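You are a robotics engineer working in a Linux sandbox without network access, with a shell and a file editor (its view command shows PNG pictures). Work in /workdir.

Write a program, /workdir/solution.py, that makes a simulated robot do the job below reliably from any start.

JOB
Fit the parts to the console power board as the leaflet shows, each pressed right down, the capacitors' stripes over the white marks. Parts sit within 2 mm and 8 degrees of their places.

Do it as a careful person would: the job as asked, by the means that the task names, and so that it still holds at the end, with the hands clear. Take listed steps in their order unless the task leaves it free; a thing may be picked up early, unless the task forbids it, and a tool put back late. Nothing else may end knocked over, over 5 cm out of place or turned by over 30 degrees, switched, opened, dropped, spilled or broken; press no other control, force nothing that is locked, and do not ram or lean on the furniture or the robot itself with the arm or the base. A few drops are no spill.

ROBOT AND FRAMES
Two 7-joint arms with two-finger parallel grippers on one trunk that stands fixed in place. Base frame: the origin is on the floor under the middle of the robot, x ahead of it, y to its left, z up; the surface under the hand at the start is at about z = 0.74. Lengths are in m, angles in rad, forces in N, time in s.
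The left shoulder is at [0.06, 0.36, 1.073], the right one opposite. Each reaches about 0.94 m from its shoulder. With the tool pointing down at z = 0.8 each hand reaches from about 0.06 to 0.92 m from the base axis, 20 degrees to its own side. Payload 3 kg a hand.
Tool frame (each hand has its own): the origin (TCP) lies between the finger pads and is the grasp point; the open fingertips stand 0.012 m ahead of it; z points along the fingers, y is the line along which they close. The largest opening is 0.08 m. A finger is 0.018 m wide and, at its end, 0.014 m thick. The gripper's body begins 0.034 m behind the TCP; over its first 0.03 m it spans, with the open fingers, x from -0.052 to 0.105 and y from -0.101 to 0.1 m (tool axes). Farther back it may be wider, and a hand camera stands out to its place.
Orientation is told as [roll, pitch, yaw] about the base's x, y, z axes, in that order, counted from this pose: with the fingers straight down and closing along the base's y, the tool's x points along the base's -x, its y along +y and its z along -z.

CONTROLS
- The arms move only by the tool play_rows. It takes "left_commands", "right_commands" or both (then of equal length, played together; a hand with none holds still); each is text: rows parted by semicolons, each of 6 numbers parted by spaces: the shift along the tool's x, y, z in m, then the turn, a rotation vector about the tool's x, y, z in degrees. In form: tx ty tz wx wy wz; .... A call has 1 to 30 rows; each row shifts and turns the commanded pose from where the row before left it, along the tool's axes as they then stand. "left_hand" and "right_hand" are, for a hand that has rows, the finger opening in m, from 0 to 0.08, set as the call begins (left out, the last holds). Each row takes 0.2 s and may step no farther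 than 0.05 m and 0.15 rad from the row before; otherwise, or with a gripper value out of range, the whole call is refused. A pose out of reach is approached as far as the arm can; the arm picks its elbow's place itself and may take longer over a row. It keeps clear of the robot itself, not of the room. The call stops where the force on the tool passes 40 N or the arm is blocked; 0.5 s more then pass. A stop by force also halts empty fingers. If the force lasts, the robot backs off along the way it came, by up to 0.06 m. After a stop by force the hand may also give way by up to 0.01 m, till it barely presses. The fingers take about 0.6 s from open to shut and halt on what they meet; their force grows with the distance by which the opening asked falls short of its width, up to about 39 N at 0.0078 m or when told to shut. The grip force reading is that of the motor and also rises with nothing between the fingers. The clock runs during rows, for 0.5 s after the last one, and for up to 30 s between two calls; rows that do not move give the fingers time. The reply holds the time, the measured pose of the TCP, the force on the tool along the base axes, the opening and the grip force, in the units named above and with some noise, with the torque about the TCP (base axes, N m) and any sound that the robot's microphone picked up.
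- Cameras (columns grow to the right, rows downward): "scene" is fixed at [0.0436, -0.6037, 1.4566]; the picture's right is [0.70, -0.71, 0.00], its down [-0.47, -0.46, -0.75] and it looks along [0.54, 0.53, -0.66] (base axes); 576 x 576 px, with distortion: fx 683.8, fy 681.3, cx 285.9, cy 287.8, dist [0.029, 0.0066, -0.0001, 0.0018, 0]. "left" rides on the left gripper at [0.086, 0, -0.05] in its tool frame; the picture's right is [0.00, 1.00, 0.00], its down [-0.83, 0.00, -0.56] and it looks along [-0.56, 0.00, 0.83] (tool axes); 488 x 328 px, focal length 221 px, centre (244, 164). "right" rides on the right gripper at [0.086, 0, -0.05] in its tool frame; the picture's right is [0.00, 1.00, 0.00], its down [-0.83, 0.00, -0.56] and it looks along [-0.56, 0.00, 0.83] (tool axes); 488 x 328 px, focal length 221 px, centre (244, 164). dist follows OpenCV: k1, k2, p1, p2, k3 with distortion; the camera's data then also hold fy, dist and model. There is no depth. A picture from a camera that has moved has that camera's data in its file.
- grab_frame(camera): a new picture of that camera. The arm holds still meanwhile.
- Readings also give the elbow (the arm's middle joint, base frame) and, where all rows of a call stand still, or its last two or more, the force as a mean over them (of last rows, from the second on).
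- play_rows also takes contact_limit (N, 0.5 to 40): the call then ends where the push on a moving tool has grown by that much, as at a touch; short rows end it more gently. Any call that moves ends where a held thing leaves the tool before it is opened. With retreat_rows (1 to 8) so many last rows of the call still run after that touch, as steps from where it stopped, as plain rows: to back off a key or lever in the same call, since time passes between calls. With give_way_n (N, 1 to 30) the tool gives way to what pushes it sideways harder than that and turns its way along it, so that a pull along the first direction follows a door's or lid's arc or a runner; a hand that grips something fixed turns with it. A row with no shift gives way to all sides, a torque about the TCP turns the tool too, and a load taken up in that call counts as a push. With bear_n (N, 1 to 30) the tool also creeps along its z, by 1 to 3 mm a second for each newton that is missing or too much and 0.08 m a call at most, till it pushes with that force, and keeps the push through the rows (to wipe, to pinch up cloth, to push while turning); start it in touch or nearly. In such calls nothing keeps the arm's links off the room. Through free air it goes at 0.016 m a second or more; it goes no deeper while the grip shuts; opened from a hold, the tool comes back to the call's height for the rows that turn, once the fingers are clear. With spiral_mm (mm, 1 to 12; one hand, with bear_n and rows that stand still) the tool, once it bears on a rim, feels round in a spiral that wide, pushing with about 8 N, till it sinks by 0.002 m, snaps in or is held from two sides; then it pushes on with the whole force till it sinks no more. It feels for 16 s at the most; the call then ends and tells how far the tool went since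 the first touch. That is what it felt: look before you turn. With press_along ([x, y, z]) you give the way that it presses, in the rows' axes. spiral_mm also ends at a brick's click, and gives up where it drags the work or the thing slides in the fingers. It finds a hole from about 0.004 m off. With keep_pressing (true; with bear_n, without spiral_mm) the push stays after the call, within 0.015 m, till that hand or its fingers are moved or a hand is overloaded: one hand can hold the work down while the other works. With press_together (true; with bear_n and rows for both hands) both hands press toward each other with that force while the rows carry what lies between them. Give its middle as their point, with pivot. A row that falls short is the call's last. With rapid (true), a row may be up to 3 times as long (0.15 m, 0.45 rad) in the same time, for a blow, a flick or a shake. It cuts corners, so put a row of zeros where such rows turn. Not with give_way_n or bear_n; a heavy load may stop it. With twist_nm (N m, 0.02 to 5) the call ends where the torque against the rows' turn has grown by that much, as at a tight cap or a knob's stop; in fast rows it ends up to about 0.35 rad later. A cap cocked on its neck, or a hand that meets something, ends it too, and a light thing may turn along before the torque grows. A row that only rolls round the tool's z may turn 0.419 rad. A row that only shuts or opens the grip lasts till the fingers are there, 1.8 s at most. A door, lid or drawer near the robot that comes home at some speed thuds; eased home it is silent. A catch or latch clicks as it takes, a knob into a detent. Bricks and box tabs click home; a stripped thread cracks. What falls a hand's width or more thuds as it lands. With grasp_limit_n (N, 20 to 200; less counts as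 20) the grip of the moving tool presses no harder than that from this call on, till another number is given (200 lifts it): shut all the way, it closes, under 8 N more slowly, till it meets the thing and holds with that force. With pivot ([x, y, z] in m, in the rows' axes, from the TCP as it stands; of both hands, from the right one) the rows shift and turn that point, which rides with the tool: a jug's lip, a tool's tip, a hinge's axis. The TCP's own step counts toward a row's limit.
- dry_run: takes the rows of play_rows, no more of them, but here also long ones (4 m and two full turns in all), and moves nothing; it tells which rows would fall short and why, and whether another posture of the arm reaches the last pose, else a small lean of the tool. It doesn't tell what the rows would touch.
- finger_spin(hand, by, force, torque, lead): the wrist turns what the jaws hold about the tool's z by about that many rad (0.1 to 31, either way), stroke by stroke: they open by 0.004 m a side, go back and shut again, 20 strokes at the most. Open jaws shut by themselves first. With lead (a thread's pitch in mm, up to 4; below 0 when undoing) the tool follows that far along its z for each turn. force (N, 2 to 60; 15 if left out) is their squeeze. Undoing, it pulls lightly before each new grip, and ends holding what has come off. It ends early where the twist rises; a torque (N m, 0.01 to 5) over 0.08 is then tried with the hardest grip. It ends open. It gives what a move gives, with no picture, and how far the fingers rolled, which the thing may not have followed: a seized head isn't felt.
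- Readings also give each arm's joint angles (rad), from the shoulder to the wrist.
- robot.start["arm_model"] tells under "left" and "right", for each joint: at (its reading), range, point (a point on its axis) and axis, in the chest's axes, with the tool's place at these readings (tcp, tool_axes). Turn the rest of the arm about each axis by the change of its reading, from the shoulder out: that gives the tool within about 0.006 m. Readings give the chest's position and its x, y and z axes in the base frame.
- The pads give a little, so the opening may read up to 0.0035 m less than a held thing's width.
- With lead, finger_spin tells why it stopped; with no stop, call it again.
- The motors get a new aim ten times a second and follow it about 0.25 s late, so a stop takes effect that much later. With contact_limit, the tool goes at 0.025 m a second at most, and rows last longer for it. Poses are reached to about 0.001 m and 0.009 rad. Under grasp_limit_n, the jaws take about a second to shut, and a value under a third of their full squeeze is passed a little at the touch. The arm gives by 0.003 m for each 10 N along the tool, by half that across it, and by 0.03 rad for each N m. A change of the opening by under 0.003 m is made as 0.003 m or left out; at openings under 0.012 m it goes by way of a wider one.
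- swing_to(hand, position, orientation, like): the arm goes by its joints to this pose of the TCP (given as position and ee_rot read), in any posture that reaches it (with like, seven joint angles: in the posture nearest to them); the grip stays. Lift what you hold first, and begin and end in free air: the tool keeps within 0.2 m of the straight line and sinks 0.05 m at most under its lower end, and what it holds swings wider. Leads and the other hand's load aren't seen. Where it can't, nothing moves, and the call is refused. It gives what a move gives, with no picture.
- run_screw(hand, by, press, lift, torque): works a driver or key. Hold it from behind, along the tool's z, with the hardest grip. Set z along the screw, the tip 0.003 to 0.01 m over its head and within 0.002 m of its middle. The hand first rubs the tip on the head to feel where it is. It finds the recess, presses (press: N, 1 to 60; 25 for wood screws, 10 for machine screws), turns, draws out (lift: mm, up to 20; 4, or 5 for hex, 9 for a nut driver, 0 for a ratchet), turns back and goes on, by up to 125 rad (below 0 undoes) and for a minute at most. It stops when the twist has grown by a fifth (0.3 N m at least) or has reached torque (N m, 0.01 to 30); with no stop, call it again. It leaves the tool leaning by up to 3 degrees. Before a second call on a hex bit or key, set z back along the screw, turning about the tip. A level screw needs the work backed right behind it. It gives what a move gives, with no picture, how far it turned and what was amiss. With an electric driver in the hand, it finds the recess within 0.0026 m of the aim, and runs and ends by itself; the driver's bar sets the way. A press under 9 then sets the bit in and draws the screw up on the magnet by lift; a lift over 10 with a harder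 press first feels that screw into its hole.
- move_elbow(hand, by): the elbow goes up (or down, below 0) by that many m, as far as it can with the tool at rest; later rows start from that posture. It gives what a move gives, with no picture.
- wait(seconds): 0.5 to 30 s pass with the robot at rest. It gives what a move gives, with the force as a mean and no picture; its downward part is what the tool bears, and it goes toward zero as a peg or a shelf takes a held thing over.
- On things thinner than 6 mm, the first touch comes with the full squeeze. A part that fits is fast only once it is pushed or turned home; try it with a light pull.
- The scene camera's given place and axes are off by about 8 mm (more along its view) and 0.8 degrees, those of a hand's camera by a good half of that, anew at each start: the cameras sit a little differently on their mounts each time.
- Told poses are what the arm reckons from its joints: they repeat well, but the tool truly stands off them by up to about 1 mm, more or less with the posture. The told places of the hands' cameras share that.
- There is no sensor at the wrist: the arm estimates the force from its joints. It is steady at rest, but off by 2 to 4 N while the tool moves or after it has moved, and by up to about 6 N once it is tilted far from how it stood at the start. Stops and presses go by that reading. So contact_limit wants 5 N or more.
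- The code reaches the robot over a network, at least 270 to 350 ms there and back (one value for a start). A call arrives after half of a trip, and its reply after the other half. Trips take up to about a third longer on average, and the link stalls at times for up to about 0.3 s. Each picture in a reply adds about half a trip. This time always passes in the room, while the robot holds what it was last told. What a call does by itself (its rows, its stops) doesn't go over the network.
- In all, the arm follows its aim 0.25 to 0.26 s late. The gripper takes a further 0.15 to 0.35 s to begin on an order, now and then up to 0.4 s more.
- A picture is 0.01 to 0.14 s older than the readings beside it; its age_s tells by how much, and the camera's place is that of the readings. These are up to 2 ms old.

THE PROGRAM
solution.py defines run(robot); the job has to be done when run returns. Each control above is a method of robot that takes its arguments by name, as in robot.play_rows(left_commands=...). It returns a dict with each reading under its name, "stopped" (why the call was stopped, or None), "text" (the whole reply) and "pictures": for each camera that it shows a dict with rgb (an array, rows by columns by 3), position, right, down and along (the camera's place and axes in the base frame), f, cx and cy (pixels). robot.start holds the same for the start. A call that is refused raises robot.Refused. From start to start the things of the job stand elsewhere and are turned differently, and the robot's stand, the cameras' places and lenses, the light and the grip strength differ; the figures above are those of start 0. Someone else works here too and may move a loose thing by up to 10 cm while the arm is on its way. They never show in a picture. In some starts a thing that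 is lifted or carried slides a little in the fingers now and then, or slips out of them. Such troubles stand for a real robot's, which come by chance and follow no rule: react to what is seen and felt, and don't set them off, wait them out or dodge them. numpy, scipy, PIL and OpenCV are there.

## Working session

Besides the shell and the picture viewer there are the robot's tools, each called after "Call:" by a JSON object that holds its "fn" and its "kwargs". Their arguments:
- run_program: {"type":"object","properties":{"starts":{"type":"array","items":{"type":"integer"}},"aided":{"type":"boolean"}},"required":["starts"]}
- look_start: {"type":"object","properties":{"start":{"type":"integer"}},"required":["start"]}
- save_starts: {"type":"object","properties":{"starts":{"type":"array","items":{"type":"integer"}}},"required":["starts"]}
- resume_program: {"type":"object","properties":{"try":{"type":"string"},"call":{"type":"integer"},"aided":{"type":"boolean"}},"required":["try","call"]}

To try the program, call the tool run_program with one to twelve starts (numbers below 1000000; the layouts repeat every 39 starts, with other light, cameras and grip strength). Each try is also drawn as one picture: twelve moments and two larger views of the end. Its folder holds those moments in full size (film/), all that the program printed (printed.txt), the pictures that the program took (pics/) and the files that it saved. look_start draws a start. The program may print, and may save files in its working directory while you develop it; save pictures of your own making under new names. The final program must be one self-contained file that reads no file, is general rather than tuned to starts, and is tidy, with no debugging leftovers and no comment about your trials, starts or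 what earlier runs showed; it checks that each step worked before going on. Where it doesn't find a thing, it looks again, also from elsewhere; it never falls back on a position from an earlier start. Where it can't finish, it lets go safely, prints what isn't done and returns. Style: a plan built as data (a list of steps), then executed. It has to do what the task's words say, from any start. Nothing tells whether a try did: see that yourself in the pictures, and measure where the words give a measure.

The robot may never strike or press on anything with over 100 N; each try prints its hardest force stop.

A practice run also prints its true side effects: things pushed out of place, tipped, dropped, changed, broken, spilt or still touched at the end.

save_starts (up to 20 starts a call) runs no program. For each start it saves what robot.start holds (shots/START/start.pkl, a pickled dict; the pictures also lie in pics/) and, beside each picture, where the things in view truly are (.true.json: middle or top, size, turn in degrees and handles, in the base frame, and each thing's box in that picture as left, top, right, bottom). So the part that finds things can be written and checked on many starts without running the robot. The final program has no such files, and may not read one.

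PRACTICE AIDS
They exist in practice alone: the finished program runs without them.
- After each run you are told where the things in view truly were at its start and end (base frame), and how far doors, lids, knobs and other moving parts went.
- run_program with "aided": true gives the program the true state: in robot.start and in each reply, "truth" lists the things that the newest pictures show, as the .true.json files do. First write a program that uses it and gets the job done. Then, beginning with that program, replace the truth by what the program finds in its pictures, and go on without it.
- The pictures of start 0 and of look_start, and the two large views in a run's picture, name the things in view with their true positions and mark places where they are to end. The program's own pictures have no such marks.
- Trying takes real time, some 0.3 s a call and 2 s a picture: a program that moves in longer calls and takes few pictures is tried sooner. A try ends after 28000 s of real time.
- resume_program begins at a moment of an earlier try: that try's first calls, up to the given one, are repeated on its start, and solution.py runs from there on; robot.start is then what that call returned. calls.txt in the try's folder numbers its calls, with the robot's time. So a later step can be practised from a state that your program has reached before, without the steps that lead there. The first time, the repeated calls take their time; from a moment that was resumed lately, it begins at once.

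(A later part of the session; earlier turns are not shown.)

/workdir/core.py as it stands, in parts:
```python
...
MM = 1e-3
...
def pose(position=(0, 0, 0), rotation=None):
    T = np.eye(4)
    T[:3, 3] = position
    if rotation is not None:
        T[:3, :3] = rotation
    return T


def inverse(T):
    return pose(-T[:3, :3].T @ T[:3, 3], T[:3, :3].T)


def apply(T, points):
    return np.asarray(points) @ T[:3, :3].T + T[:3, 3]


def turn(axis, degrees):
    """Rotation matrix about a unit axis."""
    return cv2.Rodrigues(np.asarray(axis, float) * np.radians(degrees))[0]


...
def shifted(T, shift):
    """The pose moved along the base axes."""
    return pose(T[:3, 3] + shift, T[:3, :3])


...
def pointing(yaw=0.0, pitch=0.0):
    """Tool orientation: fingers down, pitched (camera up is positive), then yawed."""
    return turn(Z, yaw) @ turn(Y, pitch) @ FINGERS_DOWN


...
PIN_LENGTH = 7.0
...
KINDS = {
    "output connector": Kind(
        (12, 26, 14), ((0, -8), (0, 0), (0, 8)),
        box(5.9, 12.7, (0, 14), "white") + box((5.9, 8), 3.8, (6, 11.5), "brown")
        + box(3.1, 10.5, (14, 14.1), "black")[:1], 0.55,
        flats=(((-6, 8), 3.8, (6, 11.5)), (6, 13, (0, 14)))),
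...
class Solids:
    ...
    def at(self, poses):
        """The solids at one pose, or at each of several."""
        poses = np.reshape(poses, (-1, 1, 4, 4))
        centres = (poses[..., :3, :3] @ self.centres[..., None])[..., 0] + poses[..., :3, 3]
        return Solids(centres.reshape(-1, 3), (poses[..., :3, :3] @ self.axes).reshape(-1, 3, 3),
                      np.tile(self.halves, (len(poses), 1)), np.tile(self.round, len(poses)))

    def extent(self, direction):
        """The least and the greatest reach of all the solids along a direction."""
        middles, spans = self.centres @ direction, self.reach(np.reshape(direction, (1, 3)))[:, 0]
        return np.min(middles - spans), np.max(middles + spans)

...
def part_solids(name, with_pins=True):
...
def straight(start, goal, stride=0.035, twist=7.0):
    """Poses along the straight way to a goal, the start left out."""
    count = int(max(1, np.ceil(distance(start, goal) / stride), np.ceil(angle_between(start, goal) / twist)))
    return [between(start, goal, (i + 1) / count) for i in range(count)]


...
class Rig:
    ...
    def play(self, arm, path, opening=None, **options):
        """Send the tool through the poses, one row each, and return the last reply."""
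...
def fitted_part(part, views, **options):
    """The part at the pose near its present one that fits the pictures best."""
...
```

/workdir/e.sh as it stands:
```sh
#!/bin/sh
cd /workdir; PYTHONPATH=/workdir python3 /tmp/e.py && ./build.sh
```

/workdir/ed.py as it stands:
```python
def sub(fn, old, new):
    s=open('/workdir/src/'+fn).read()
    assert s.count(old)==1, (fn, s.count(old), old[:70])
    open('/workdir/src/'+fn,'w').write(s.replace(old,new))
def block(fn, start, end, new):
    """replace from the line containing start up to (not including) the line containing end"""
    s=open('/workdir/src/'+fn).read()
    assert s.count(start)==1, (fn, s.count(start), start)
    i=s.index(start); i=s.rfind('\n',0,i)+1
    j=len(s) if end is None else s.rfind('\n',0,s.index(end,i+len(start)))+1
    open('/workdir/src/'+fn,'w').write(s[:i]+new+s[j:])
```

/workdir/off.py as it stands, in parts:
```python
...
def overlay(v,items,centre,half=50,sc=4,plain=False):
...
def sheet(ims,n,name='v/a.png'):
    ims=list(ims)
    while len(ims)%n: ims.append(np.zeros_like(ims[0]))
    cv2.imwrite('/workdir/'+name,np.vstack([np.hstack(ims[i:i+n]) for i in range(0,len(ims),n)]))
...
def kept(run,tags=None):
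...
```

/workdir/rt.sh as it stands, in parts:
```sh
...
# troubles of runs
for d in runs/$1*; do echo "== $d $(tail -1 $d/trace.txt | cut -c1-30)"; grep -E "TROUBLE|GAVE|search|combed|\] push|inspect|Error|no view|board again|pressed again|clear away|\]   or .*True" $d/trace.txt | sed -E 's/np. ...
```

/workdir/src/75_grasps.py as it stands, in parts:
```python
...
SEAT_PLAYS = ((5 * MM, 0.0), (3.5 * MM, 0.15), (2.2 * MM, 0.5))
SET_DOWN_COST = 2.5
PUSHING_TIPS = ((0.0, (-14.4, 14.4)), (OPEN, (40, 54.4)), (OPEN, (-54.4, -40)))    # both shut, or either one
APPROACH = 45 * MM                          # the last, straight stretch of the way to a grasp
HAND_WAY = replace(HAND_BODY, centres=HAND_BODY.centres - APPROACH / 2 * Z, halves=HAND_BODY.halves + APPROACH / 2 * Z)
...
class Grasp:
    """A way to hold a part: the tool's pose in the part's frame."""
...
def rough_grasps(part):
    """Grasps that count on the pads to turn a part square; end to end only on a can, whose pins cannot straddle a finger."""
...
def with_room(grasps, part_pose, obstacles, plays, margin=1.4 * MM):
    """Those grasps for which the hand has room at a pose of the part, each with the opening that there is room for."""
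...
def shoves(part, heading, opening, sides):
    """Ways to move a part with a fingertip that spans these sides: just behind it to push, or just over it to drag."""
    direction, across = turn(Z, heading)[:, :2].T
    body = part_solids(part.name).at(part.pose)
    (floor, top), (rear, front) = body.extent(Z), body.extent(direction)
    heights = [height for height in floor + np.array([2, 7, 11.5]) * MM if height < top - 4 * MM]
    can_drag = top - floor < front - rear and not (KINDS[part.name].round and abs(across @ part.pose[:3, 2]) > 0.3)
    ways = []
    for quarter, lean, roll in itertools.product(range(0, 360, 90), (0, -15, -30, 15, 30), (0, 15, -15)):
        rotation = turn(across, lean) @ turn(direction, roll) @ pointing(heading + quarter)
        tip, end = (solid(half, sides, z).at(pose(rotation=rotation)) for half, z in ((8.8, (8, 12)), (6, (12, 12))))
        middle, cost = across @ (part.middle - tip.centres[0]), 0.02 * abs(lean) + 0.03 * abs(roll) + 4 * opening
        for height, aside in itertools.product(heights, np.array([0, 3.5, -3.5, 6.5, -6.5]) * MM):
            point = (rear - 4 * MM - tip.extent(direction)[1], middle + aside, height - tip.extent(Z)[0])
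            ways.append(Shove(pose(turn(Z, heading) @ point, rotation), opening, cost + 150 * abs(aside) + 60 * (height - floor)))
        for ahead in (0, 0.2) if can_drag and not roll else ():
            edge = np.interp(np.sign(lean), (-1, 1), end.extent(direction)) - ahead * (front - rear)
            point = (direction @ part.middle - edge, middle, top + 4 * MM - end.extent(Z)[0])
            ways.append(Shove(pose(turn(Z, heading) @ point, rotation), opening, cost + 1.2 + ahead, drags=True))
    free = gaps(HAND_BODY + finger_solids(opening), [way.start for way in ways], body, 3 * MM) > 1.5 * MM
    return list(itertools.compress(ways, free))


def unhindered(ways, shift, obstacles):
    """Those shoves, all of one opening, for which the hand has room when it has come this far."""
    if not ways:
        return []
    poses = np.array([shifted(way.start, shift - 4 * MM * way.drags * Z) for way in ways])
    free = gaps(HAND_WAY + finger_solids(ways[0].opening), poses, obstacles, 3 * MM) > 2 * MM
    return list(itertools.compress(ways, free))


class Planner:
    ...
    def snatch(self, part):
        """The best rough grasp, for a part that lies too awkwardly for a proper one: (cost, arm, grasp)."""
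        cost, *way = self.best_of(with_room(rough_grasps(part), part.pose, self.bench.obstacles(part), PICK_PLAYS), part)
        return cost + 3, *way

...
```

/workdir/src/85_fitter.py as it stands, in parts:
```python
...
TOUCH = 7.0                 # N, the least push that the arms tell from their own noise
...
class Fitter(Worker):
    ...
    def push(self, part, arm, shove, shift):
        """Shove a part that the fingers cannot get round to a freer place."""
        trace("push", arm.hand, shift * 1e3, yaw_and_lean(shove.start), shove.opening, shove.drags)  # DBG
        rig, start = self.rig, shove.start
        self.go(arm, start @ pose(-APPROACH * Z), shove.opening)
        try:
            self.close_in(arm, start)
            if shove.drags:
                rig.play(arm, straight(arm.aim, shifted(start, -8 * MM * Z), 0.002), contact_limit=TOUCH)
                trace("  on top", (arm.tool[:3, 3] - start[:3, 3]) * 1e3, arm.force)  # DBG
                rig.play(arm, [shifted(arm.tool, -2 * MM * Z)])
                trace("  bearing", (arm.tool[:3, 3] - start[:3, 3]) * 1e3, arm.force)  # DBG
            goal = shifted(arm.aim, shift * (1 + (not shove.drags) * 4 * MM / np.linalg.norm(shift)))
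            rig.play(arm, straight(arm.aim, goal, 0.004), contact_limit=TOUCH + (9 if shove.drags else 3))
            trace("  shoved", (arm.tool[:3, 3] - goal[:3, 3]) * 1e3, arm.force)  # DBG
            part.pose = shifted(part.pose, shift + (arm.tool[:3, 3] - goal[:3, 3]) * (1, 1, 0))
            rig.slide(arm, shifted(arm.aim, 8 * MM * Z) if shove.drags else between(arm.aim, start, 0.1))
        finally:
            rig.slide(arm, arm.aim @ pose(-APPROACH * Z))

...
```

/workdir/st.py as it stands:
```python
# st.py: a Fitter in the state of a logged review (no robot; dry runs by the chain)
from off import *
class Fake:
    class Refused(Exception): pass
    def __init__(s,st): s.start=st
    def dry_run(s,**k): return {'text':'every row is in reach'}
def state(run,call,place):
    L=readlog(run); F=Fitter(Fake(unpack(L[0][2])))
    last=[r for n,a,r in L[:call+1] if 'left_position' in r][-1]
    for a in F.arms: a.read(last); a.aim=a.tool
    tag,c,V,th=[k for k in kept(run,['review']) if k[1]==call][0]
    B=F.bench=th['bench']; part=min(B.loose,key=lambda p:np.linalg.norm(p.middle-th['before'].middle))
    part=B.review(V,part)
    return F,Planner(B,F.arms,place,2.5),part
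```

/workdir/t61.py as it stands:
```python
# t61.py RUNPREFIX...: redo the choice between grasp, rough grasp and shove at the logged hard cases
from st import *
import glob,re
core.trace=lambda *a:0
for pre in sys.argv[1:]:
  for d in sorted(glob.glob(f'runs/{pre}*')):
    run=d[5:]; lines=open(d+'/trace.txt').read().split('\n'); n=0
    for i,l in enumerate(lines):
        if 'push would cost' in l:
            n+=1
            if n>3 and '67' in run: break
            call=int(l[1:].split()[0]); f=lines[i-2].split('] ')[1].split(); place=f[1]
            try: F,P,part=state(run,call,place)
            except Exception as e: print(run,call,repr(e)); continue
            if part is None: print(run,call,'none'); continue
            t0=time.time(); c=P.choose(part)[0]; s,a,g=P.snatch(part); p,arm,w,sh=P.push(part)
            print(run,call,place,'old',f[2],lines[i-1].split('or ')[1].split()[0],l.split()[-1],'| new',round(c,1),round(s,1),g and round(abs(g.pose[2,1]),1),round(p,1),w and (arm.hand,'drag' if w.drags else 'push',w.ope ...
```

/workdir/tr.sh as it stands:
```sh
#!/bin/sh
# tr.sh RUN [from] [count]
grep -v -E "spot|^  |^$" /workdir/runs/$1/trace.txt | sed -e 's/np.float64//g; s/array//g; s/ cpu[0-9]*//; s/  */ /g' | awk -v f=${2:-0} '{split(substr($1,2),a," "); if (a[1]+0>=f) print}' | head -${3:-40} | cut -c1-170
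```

```bash
cd /workdir; for s in 28 67 106 145; do echo == $s; grep -E "HARD|fetch|push|on top|bearing|shoved|review|TROUBLE|grip|set down|  or|reply|no view" runs/022_start$s/trace.txt | sed -e 's/np.float64//g; s/array//g; s/ cpu[0-9]*//; s/  */ /g' | cut -c1-150; done
```

```text
== 28
[0 0s] HARD mode 0
[84 135s] HARD [593.86 253.04 747.69]
[94 160s] review small capacitor [594.09 252.91 747.33] [0.84 0.54 0.07] 104 0.27 False 52
[94 160s] fetch C6 inf None None
[94 160s] or inf None
[94 160s] push would cost 7.7
[94 160s] push left [40.37 69.07 0. ] ((-30.307873454320994), ([ 0., -0., 0.])) 0.08 True
[102 187s] on top [ 0.5 -0.29 -4.33] [-1.3 2.4 7.6]
[103 188s] bearing [ 1. -0.39 -4.53] [-1.5 1.7 5.5]
[104 190s] reply: stopped in row 8 (left hand): the force on the tool passed its limit at 40 N (the readings are from after the []
[104 190s] shoved [-28.97 -49.07 1.4 ] [-0.6 0.5 1.1]
[106 194s] HARD [605.49 272.91 747.33]
[117 214s] TROUBLE the part is not where it was
[117 214s] HARD [601.98 264.87 745.47]
[123 236s] review small capacitor [602.38 265.68 746.63] [0.86 0.51 0.03] 120 0.27 False 57
[123 236s] fetch C6 inf None None
[123 236s] or inf None
[123 236s] push would cost 3.2
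[123 236s] push left [26.41 42.46 0. ] ((-31.88027667153411), ([-0.44, 0.28, 0. ])) 0.0 False
[129 264s] shoved [ 0.03 -0.14 -0.08] [-1.7 -1.6 2. ]
[131 268s] HARD [628.82 307.99 746.63]
[137 273s] review small capacitor [628.65 308.07 746.86] [ 0.83 0.55 -0.07] 143 0.34 False 131
[137 273s] fetch C6 1.0 left (([ 6.11, 4. , -0.37]), ([-0.82, -0.54, 0.21]), (0.64), (0.03))
[146 294s] grip 14.8 of 16.0
[148 297s] set down 0.0 [-58. -75. 8.] ((180.0), ([ 0. , 0.21, -0. ]))
== 67
[0 0s] HARD mode 1
[84 139s] HARD [594.79 256.63 746.18]
[94 163s] review small capacitor [594.01 253.13 747.72] [ 0.87 0.5 -0.01] 97 0.22 False 108
[94 163s] fetch C6 inf None None
[94 163s] or inf None
[94 163s] push would cost 3.7
[94 163s] push left [40. 69.28 0. ] ((-29.99894924230226), ([ 0., -0., 0.])) 0.08 True
[102 194s] reply: stopped in row 5 (left hand): the force on the tool changed by as much as was asked; the commanded pose now li []
[102 194s] on top [ 0.69 0.04 -4.08] [ 0.4 -0.6 -0.6]
[103 195s] bearing [ 0.89 -0.06 -4.28] [ 0.2 -0.4 3.2]
[104 198s] reply: stopped in row 11 (left hand): the force on the tool passed its limit at 40 N (the readings are from after the []
[104 198s] shoved [-21.3 -35.28 1.1 ] [2.3 1.7 0.1]
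[106 201s] HARD [612.71 287.13 747.72]
[112 211s] review small capacitor [608.73 277.24 747.2 ] [ 0.84 0.55 -0.02] 114 0.32 False 147
[112 211s] fetch C6 6.8 left (([10.94, 5.63, -0.37]), ([-0.87, -0.45, 0.21]), (0.0), (0.03))
[112 211s] or 6.8 (False, ((-119.04210043172588), ([-0.12, 0.19, 0. ])), (0.016), (0.03))
[112 211s] push would cost 2.8
[112 211s] push left [24.79 43.42 0. ] ((-29.71799596810434), ([ 0., -0., 0.])) 0.0 True
[120 239s] reply: stopped in row 5 (left hand): the force on the tool changed by as much as was asked; the commanded pose now li []
[120 239s] on top [ 0.27 -0.49 -3.62] [-0.4 -0.7 -0.3]
[121 240s] bearing [ 0.67 -0.49 -3.62] [-1.2 -0.2 3.8]
[122 242s] reply: stopped in row 4 (left hand): the force on the tool passed its limit at 40 N (the readings are from after the []
[122 242s] shoved [-20.99 -37.82 2. ] [1.2 0. 0.9]
[124 245s] HARD [612.53 282.84 747.2 ]
[130 256s] review small capacitor [609.12 278.22 747.28] [ 0.82 0.57 -0.03] 111 0.33 False 141
[130 256s] fetch C6 6.6 left (([10.44, 4.34, -1.87]), ([-0.9 , -0.38, 0.21]), (0.0), (0.026000000000000002))
[130 256s] or 6.6 (False, ((-117.5325498398509), ([-0.06, 0.27, 0. ])), (0.016), (0.026000000000000002))
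[130 256s] push would cost 2.8
[130 256s] push left [24.23 43.74 0. ] ((-28.98287872707055), ([ 0., -0., 0.])) 0.0 True
[138 287s] reply: stopped in row 5 (left hand): the force on the tool changed by as much as was asked; the commanded pose now li []
[138 287s] on top [-0.01 0.03 -3.99] [ 1.2 -0.5 -1.7]
[139 288s] bearing [-0.11 0.03 -3.99] [2.1 2. 2.6]
[140 289s] reply: stopped in row 4 (left hand): the force on the tool passed its limit at 40 N (the readings are from after the []
[140 289s] shoved [-21.33 -39.14 2.3 ] [ 0.9 -0.4 -1. ]
[142 293s] HARD [612.02 282.82 747.28]
[148 304s] review small capacitor [609.97 279.22 747.24] [ 0.85 0.53 -0.01] 113 0.32 False 91
[148 304s] fetch C6 6.6 left (([10.16, 4.95, -1.87]), ([-0.88, -0.43, 0.21]), (0.0), (0.03))
[148 304s] or 6.6 (False, ((-118.74310232415182), ([-0.12, 0.19, 0. ])), (0.016), (0.03))
[148 304s] push would cost 2.8
[148 304s] push left [24.55 43.56 0. ] ((-29.407109840531657), ([ 0., -0., 0.])) 0.0 True
[157 337s] reply: stopped in row 5 (left hand): the force on the tool changed by as much as was asked; the commanded pose now li []
[157 337s] on top [ 0.03 -0.58 -3.61] [0.5 0.7 1.3]
[158 338s] bearing [-0.07 -0.58 -3.71] [-0.2 -1.1 5.4]
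[159 340s] reply: stopped in row 7 (left hand): the force on the tool changed by as much as was asked; the commanded pose now li []
[159 340s] shoved [-15.05 -24.76 2.1 ] [0.9 2.8 1.5]
[161 343s] HARD [619.47 298.02 747.24]
[167 354s] review small capacitor [614.54 286.12 747.79] [ 0.84 0.55 -0.04] 125 0.29 False 139
[167 354s] fetch C6 5.7 left (([ 8.28, 4.25, -0.37]), ([-0.87, -0.45, 0.21]), (0.18), (0.03))
[175 380s] grip 14.6 of 16.0
[177 384s] set down 0.0 [-58. -75. 8.] ((180.0), ([ 0. , 0.21, -0. ]))
== 106
[0 0s] HARD mode 0
[84 136s] HARD [594.54 252.86 747.06]
[93 158s] review small capacitor [594.02 252.82 747.08] [0.85 0.52 0.04] 108 0.29 False 46
[93 158s] fetch C6 inf None None
[93 158s] or inf None
[93 158s] push would cost 7.7
[93 158s] push left [40.47 69.01 0. ] ((-30.39254143508762), ([ 0., -0., 0.])) 0.08 True
[100 185s] reply: stopped in row 5 (left hand): the force on the tool changed by as much as was asked; the commanded pose now li []
[100 185s] on top [ 0.35 -0.07 -3.87] [-0.9 0.6 0.8]
[101 186s] bearing [ 0.65 -0.27 -4.07] [-1.4 0.7 4.3]
[102 187s] reply: stopped in row 3 (left hand): the force on the tool passed its limit at 40 N (the readings are from after the []
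[102 187s] shoved [-38.07 -65.91 2.1 ] [ 0.3 -0.5 1.5]
[104 190s] HARD [596.42 255.92 747.08]
[113 204s] review small capacitor [595.61 255. 747.45] [ 0.88 0.48 -0.05] 111 0.27 False 115
[113 204s] fetch C6 inf None None
[113 204s] or inf None
[113 204s] push would cost 7.7
[113 204s] push left [38.65 70.05 0. ] ((-28.887686810649456), ([-0.23, 0.13, 0. ])) 0.0 True
[122 231s] reply: stopped in row 5 (left hand): the force on the tool changed by as much as was asked; the commanded pose now li []
[122 231s] on top [-0.14 -0.68 -4.14] [1.3 0. 1.7]
[123 232s] bearing [ 0.16 -0.88 -4.24] [ 0.3 -0.8 5.9]
[124 234s] reply: stopped in row 5 (left hand): the force on the tool changed by as much as was asked; the commanded pose now li []
[124 234s] shoved [-32.25 -58.35 1.9 ] [1.2 1.1 3.8]
[126 237s] HARD [602.01 266.7 747.45]
[141 270s] review small capacitor [597.78 258.36 747.03] [ 0.94 0.32 -0.1 ] 110 0.24 False 72
[141 270s] fetch C6 inf None None
[141 270s] or inf None
[141 270s] push would cost 3.5
[141 270s] push left [31.71 56.74 0. ] ((-29.203249192887494), ([-0.46, 0.26, 0. ])) 0.0 False
[151 308s] reply: stopped in row 8 (left hand): the force on the tool changed by as much as was asked; the commanded pose now li []
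[151 308s] shoved [-21.97 -38.62 0.38] [-1. 0.8 0.9]
[153 311s] HARD [607.53 276.48 747.03]
[164 332s] review small capacitor [608.69 277.22 746.62] [ 0.89 0.46 -0.04] 123 0.35 False 83
[164 332s] fetch C6 6.9 left (([11.46, 4.47, -1.87]), ([-0.91, -0.36, 0.21]), (0.0), (0.03))
[164 332s] or 6.9 (False, ((-118.18638425582108), ([-0.1 , 0.17, 0. ])), (0.016), (0.03))
[164 332s] push would cost 2.3
[164 332s] push left [24.18 43.76 0. ] ((-28.922842356997148), ([-0.23, 0.13, 0. ])) 0.0 False
[171 357s] reply: stopped in row 6 (left hand): the force on the tool changed by as much as was asked; the commanded pose now li []
[171 357s] shoved [-18.61 -34.58 0.35] [ 0.6 -0.5 1. ]
[173 360s] HARD [614.26 286.4 746.62]
[179 371s] review small capacitor [615.42 288.74 747.03] [ 0.82 0.57 -0.04] 139 0.34 False 114
[179 371s] fetch C6 6.1 left (([ 9.05, 4.93, -0.37]), ([-0.86, -0.47, 0.21]), (0.03), (0.03))
[179 371s] or 6.1 (False, ((-117.4397739182086), ([-0.1 , 0.17, 0. ])), (0.016), (0.03))
[179 371s] push would cost 2.1
[179 371s] push left [16.54 30.85 0. ] ((-28.198901663564406), ([-0.23, 0.12, 0. ])) 0.0 False
[187 400s] shoved [ 0.45 -0.38 0.52] [-0.5 -2.4 3.1]
== 145
[0 0s] HARD mode 0
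[84 144s] HARD [595.39 255.39 746.91]
[93 166s] review small capacitor [594.67 252.89 747.74] [ 0.87 0.48 -0.05] 119 0.27 False 127
[93 166s] fetch C6 inf None None
[93 166s] or inf None
[93 166s] push would cost 7.7
[93 166s] push left [39.2 69.74 0. ] ((-29.339016991264035), ([ 0., -0., 0.])) 0.08 True
[101 195s] reply: stopped in row 5 (left hand): the force on the tool changed by as much as was asked; the commanded pose now li []
[101 195s] on top [ 0.78 0.44 -4.18] [0. 1.1 1.5]
[102 196s] bearing [ 0.98 0.34 -4.28] [-0.5 1. 4.8]
[103 198s] reply: stopped in row 7 (left hand): the force on the tool changed by as much as was asked; the commanded pose now li []
[103 198s] shoved [-30.5 -54.64 1.6 ] [-1.3 1.5 3.1]
[105 202s] HARD [603.37 267.99 747.74]
[120 232s] review small capacitor [599.72 261.15 747.41] [ 0.87 0.48 -0.06] 115 0.25 False 83
[120 232s] fetch C6 7.7 left (([12.18, 3.67, -3.66]), ([-0.87, -0.26, 0.41]), (0.0), (0.026000000000000002))
[120 232s] or 7.7 (False, ((-117.57782104264963), ([-0.21, 0.35, 0. ])), (0.016), (0.026000000000000002))
[120 232s] push would cost 3.2
[120 232s] push left [32.98 56.01 0. ] ((-30.488861271198772), ([-0.45, 0.27, 0. ])) 0.0 False
[128 270s] reply: stopped in row 6 (left hand): the force on the tool changed by as much as was asked; the commanded pose now li []
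[128 270s] shoved [-27.14 -44.31 0.68] [1.7 0.8 1.8]
[130 274s] HARD [605.56 272.85 747.41]
[145 305s] review small capacitor [607.84 273.67 747.55] [ 0.87 0.49 -0.07] 130 0.29 False 75
[145 305s] fetch C6 7.0 left (([12.13, 3.83, -3.66]), ([-0.87, -0.27, 0.41]), (0.0), (0.03))
[145 305s] or 7.0 (False, ((-118.05574005345824), ([-0.21, 0.35, 0. ])), (0.016), (0.03))
[145 305s] push would cost 2.4
[145 305s] push left [25.74 42.86 0. ] ((-30.986977540855715), ([-0.22, 0.13, 0. ])) 0.0 False
[154 344s] shoved [ 0.08 -0.87 1.05] [-0.5 -1.1 3.2]
[156 347s] HARD [633.67 315.67 747.55]
[163 361s] review small capacitor [634.04 315.19 747.69] [ 0.83 0.55 -0.04] 162 0.39 False 123
[163 361s] fetch C6 0.7 left (([6.25, 4.14, 0. ]), ([-0.83, -0.55, -0. ]), (0.55), (0.03))
[170 383s] grip 14.9 of 16.0
[172 387s] set down 0.0 [-58. -75. 8.] ((180.0), ([ 0., -0., 0.]))
```

```bash
cd /workdir && export OMP_NUM_THREADS=1 OPENBLAS_NUM_THREADS=1; cat > /tmp/e.py <<'E'
from ed import *
sub('75_grasps.py', '''    heights = [height for height in floor + np.array([2, 7, 11.5]) * MM if height < top - 4 * MM]
''', '''    heights = np.unique(np.clip(floor + np.array([2, 7, 12.5]) * MM, floor + 2 * MM, top - 4 * MM))
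''')
sub('75_grasps.py', '''        for ahead in (0, 0.2) if can_drag and not roll else ():
            edge = np.interp(np.sign(lean), (-1, 1), end.extent(direction)) - ahead * (front - rear)
''', '''        if can_drag and not roll:
            edge = np.interp(np.sign(lean), (-1, 1), end.extent(direction))
''')
sub('75_grasps.py', "cost + 1.2 + ahead, drags=True", "cost + DRAG_COST, drags=True")
sub('75_grasps.py', "SET_DOWN_COST = 2.5\n", "SET_DOWN_COST = 2.5\nDRAG_COST = 8.0                             # a part that is dragged by its top often stays behind or jams\n")
sub('75_grasps.py', "poses, obstacles, 3 * MM) > 2 * MM\n    return list", "poses, obstacles, 3 * MM) > 1.5 * MM\n    return list")
sub('85_fitter.py', "rig.play(arm, straight(arm.aim, goal, 0.004), contact_limit=TOUCH + (9 if shove.drags else 3))", "rig.play(arm, straight(arm.aim, goal, 0.0012 if shove.drags else 0.003), contact_limit=TOUCH + 3)")
sub('85_fitter.py', "rig.play(arm, [shifted(arm.tool, -2 * MM * Z)])", "rig.play(arm, [shifted(arm.tool, -1.5 * MM * Z)])")
E
./e.sh;  (python t61.py 019 > o1.txt 2>&1 &); sed -i "s/if n>3 and '67' in run: break/if n>9 and '67' in run: break/" t61.py; python t61.py 020; sleep 20; cat o1.txt
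```

```text
020_start43 518 C6 old 6.8 6.8 10.8 | new 6.8 inf None 10.8 ('right', 'push', 0.0, [-16.0, 12.0]) 11s
020_start47 540 C6 old inf 9.3 6.8 | new inf 9.3 1.0 6.7 ('right', 'push', 0.0, [38.0, -71.0]) 14s
020_start47 553 C6 old inf 7.9 8.2 | new inf 7.9 1.0 7.9 ('right', 'push', 0.0, [31.0, -57.0]) 25s
020_start47 761 none
020_start54 513 C6 old 7.2 7.2 6.8 | new 6.7 8.8 0.3 6.2 ('left', 'push', 0.08, [-16.0, 11.0]) 23s
020_start54 551 C6 old inf 8.6 inf | new inf 8.6 1.0 6.2 ('left', 'push', 0.0, [14.0, 64.0]) 13s
020_start55 202 C1 old 9.5 7.6 5.5 | new 9.5 inf None 4.4 ('right', 'push', 0.08, [-12.0, -33.0]) 8s
020_start55 567 C6 old inf 7.8 inf | new inf 7.8 1.0 7.4 ('right', 'push', 0.0, [44.0, -101.0]) 20s
020_start59 299 L1 old inf 7.5 inf | new inf 9.8 0.4 inf None 7s
020_start59 452 C4 old 6.2 6.2 2.5 | new 6.2 7.9 1.0 2.6 ('left', 'push', 0.08, [-34.0, 7.0]) 9s
020_start59 558 C6 old inf 8.1 4.4 | new inf 8.1 1.0 4.1 ('right', 'push', 0.0, [1.0, -95.0]) 7s
020_start64 444 C6 old inf 7.3 5.9 | new inf 7.3 1.0 5.9 ('right', 'push', 0.0, [-7.0, -19.0]) 15s
020_start65 290 L1 old inf 7.8 9.2 | new inf 9.7 0.4 8.9 ('left', 'push', 0.0, [-18.0, 8.0]) 5s
020_start67 483 C6 old inf inf inf | new inf inf None 10.7 ('left', 'drag', 0.08, [39.0, 70.0]) 8s
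020_start67 494 C6 old inf inf 3.5 | new inf inf None 3.4 ('left', 'push', 0.08, [31.0, 57.0]) 7s
020_start67 504 C6 old inf inf inf | new inf inf None 3.4 ('left', 'push', 0.08, [30.0, 57.0]) 7s
020_start67 514 C6 old inf inf inf | new inf inf None 8.5 ('left', 'push', 0.08, [10.0, 17.0]) 4s
020_start67 524 C6 old inf inf inf | new inf inf None 8.6 ('left', 'push', 0.08, [10.0, 17.0]) 5s
020_start67 535 C6 old inf inf 9.4 | new inf inf None 8.6 ('left', 'push', 0.08, [10.0, 17.0]) 4s
020_start67 545 C6 old inf inf inf | new inf inf None 8.6 ('left', 'push', 0.08, [10.0, 17.0]) 4s
020_start67 555 C6 old inf inf inf | new inf inf None 9.6 ('left', 'push', 0.08, [10.0, 17.0]) 4s
020_start67 568 C6 old inf inf 9.6 | new inf inf None 9.6 ('left', 'push', 0.08, [10.0, 17.0]) 5s
019_start0 493 C6 old 7.0 7.0 4.6 | new 7.0 inf None 4.6 ('left', 'push', 0.08, [6.0, 95.0]) 10s
019_start1 515 C6 old 7.5 7.5 2.2 | new 7.5 9.2 1.0 2.2 ('left', 'push', 0.0, [20.0, -0.0]) 13s
019_start14 75 J2 old 8.8 8.8 3.4 | new 8.8 inf None 3.3 ('right', 'push', 0.08, [-1.0, 20.0]) 5s
019_start17 633 C6 old inf 7.6 11.9 | new inf 7.6 1.0 11.9 ('left', 'push', 0.0, [-20.0, 4.0]) 22s
019_start18 812 none
019_start19 495 C4 old 6.8 6.8 3.2 | new 6.8 7.3 1.0 2.6 ('right', 'push', 0.0, [34.0, -9.0]) 11s
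019_start19 513 C4 old 6.0 6.0 3.3 | new 6.0 8.6 1.0 2.5 ('right', 'push', 0.0, [19.0, -5.0]) 10s
019_start19 531 C4 old 6.2 6.2 3.8 | new 6.2 8.4 0.0 3.1 ('right', 'push', 0.08, [19.0, -5.0]) 10s
019_start19 595 C6 old 6.4 6.4 1.9 | new 6.4 7.1 1.0 1.9 ('left', 'push', 0.0, [-2.0, -50.0]) 13s
019_start22 203 C1 old 6.5 6.5 3.1 | new 6.2 inf None 3.0 ('right', 'push', 0.0, [-13.0, 15.0]) 7s
019_start22 532 C6 old inf 8.5 12.6 | new inf 8.5 1.0 12.4 ('left', 'push', 0.0, [-28.0, 106.0]) 23s
019_start24 511 C6 old inf inf 4.2 | new inf inf None 4.3 ('left', 'push', 0.08, [-1.0, 80.0]) 8s
019_start24 534 C6 old inf inf 4.1 | new inf inf None 3.9 ('left', 'push', 0.08, [-0.0, 80.0]) 7s
019_start27 257 C1 old inf inf inf | new inf inf None inf None 3s
019_start27 285 C1 old inf 11.0 2.1 | new inf 8.5 0.2 2.1 ('right', 'push', 0.0, [-20.0, -0.0]) 3s
019_start37 455 C4 old 6.1 6.1 2.4 | new 6.1 7.5 1.0 2.1 ('left', 'push', 0.0, [50.0, -2.0]) 18s
019_start37 522 C6 old inf 7.6 3.4 | new inf 7.6 1.0 3.1 ('right', 'push', 0.0, [-8.0, -95.0]) 13s
019_start6 308 L1 old inf 6.9 inf | new inf inf None inf None 2s
019_start7 210 C1 old inf 9.2 4.3 | new inf inf None 4.4 ('right', 'push', 0.0, [19.0, 5.0]) 5s
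019_start7 227 C1 old inf inf inf | new inf inf None inf None 3s
019_start7 235 C1 old inf inf inf | new inf inf None inf None 3s
019_start7 241 C1 old inf inf inf | new inf inf None inf None 3s
019_start7 248 C1 old 7.3 7.3 inf | new 7.3 inf None inf None 3s
019_start7 616 C6 old 8.4 8.4 10.6 | new 8.4 9.7 0.9 10.1 ('left', 'push', 0.0, [-5.0, 110.0]) 15s
```

```bash
cd /workdir && export OMP_NUM_THREADS=1 OPENBLAS_NUM_THREADS=1; cat > /tmp/e.py <<'E'
from ed import *
block('75_grasps.py', "def rough_grasps(", "def with_room(", '''def rough_grasps(part):
    """Grasps from any side, askew or end to end, which count on the pads to turn the part square.

    End to end, a pad has to meet a pin squarely, or it may wedge itself between two."""
    kind, body, grasps = KINDS[part.name], part_solids(part.name).at(part.pose), []
    pins = apply(part.pose, [(x * MM, y * MM, -PIN_LENGTH * MM) for x, y in kind.pins]) - part.middle
    for yaw, pitch, roll in itertools.product(range(0, 360, 15), (0, 15, -15, 30, -30), (0, 12, -12)):
        rotation = pointing(yaw, pitch) @ turn(X, roll)
        x, y, z = np.abs(rotation[:, 1] @ part.pose[:3, :3])
        askew = np.degrees(np.arccos(min(1.0, max(np.hypot(x, y) if kind.round else max(x, y), z))))
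        low, high = body.extent(rotation[:, 1])
        midway = (low + high) / 2 - rotation[:, 1] @ part.middle
        squared = pins @ part.pose[:3, :2] @ part.pose[:3, :2].T @ rotation[:, 0]
        for aside, back in itertools.product(np.array([0, 4, -4, 7, -7]) * MM, np.array([4, 6.5, 9, 10.5, 12]) * MM):
            on_pin = all(np.abs(offsets - aside).min() < 5.2 * MM for offsets in (pins @ rotation[:, 0], squared))
            if askew < 32 and (z < 0.7 or on_pin or kind.round):
                T = inverse(part.pose) @ pose(part.middle + rotation @ (aside, midway, -back), rotation)
                cost = 0.04 * askew + 0.012 * abs(pitch) + 0.03 * abs(roll) + 120 * abs(aside) + 150 * back + 0.5 * z
                grasps.append(Grasp(T, round(high - low, 3), 0.0, cost + 1.5 * z * (not kind.round), rough=True))
    return grasps


''')
E
./e.sh; cat > t66.py <<'E'
from st import *
core.trace=lambda *a:0
for run,call,place in (('019_start6',308,'L1'),('020_start59',299,'L1'),('020_start65',290,'L1'),('019_start7',210,'C1'),('019_start7',227,'C1'),('019_start27',257,'C1')):
    F,P,part=state(run,call,place); s,a,g=P.snatch(part)
    print(run,apply(inverse(F.bench.tray),part.middle)*1e3,(inverse(F.bench.tray)@part.pose)[:3,2],round(s,1),g and (g.pose[:3,1],g.pose[:3,3]*1e3,g.width,g.opening))
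tag,c,V,th=[k for k in kept('020_start47',['review']) if k[1]==761][0]
p=fitted_part(th['before'],V); print(p.gain,p.share,p.ripple,p.middle,[t for t in V[0].truth if 'large' in t['name']])
sheet([overlay(v,[(KINDS[p.name].shape,p.pose)],p.middle,60,3,pl) for v in V for pl in (0,1)],4)
E
python t66.py;  ./tr.sh 020_start47 745 14
```

```text
019_start6 [-260.58 -141.64    9.77] [ 1.    0.09 -0.  ] 8.8 (array([ 0.09,  0.  , -1.  ]), array([4.27, 4.03, 9.56]), np.float64(0.034), np.float64(0.048))
020_start59 [-170.02  127.06   11.6 ] [-0.89  0.46  0.02] 9.6 (array([-0.04, -0.02,  1.  ]), array([3.94, 6.69, 9.43]), np.float64(0.033), np.float64(0.043000000000000003))
020_start65 [-180.06  118.23   10.95] [ 0.92 -0.4   0.01] 9.6 (array([-0.4 ,  0.02, -0.92]), array([-4.54,  4.17, 11.8 ]), np.float64(0.039), np.float64(0.053))
019_start7 [227.6  162.46   1.43] [-0.97 -0.23  0.05] 10.1 (array([-0.98,  0.14, -0.14]), array([ 1.95, 13.75,  9.85]), np.float64(0.03), np.float64(0.04))
019_start7 [225.08 170.38  -3.17] [-0.97 -0.24 -0.01] inf None
019_start27 [188.62  80.05   5.47] [-1.   -0.02  0.  ] inf None
181.3656945118563 0.23565903079149958 0.023234191734020745 [0.59 0.26 0.75] [{'name': 'large capacitor', 'centre': [0.432, 0.013, 0.781], 'size': [0.022, 0.022, 0.043], 'yaw': -90.0, 'tilt': 0, 'foot_top_z': [0.759, 0.802]}, {'name': 'large capacitor', 'centre': [0.442, -0.293, 0.759], 'size': [0.022, 0.022, 0.043], 'yaw': -79.0, 'tilt': 90, 'foot_top_z': [0.746, 0.772]}]
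[746 1488s] settle [-0.46 0.24 -1.42 -0.28 -0. 0.08] [-0.15 -0.5 0.78 0.29 0.06 -0.04]
[747 1490s] settle [-0.15 -0.5 0.78 0.29 0.06 -0.04] [-0.26 -0.1 -0.72 0.17 0.06 -0.04]
[747 1490s] above [ 0.04 -0.28 9.22]
[748 1498s] reply: stopped in row 3 (right hand): it sank and bears again, or is held from two sides; the commanded pose is now t ['the right tool went since the first to
[748 1498s] pressed [ 0.94 -0.08 -1.08] [-0.9 4.5 0.6]
[751 1502s] mark C3 [ 0.09 -0.02] 0.94 0.18
[751 1502s] board moved [ 0.09 -0.02 0. ] 1
[751 1502s] FITTED C2
[761 1525s] spin 368 321 53 had 0 now 48
[761 1525s] ends 368 346 had 0 now 22
[761 1525s] review large capacitor [594.42 261.33 749.01] [ 0.33 -0.94 0.1 ] 184 0.24 False 48
[761 1525s] fetch C3 inf None None
[761 1525s] or 8.8 (True, ((14.999999999999996), ([-0.14, 0.51, 0. ])), (0.044), (0.054))
[761 1525s] push would cost 2.3
```

```bash
cd /workdir && ./build.sh && wc -l src/*.py solution.py && cat build.sh && cat rt.sh && ls
```

```text
    22 src/00_head.py
    68 src/10_geom.py
   200 src/20_models.py
   201 src/30_board.py
   233 src/40_fit.py
   153 src/50_search.py
    98 src/60_solids.py
   245 src/65_arms.py
   394 src/70_bench.py
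   375 src/75_grasps.py
   195 src/80_work.py
   446 src/85_fitter.py
    29 src/99_run.py
  2735 solution.py
  5394 total
#!/bin/sh
# core.py: importable offline; solution.py: with harness (dev, plus an optional experiment file) or stripped (final)
cd /workdir; cat src/*.py > core.py; printf '\n\ndef trace(*words):\n    print(*words)\n\n\ndef keep(*a, **k):\n    pass\n\n\n_state = {"cards": {}}\n' >> core.py
if [ "$1" = final ]; then cat src/*.py | grep -v '# DBG' > solution.py; else cat src/*.py harness.py $1 > solution.py; fi
python3 -c "import core"
#!/bin/sh
# troubles of runs
for d in runs/$1*; do echo "== $d $(tail -1 $d/trace.txt | cut -c1-30)"; grep -E "TROUBLE|GAVE|search|combed|\] push|inspect|Error|no view|board again|pressed again|clear away|\]   or .*True" $d/trace.txt | sed -E 's/np.float64//g; s/array//g; s/ [0-9]+s cpu[0-9]*//; s/([0-9])\.[0-9]{3,}/\1/g; s/  +/ /g' | cut -c1-${2:-100} | uniq -f1 | head -${3:-25}; done
__pycache__
bd.py
build.sh
c.py
c2.py
core.py
devlib.py
ds.py
e.sh
ed.py
gb.py
harness.py
mk
mock.py
mon.sh
mt.sh
o1.txt
o2.txt
off.py
pics
pv.py
rp.py
rt.sh
runs
shots
sk.py
solution.py
src
st.py
start0
sv.py
t1.py
t10.py
t11.py
t12.py
t13.py
t14.py
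t15.py
t16.py
t17.py
t18.py
t19.py
t2.py
t20.py
t21.py
t22.py
t23.py
t24.py
t25.py
t26.py
t27.py
t3.py
t30.py
t31.py
t32.py
t33.py
t34.py
t35.py
t36.py
t37.py
t38.py
t39.py
t4.py
t40.py
t41.py
t42.py
t43.py
t44.py
t45.py
t46.py
t47.py
t48.py
t49.py
t5.py
t50.py
t51.py
t52.py
t53.py
t54.py
t55.py
t56.py
t57.py
t58.py
t59.py
t6.py
t60.py
t61.py
t62.py
t63.py
t64.py
t65.py
t66.py
t7.py
t8.py
t9.py
tr.sh
truth.py
v
viewparts.py
x1.py
x2.py
x3.py
x4.py
x5.py
```

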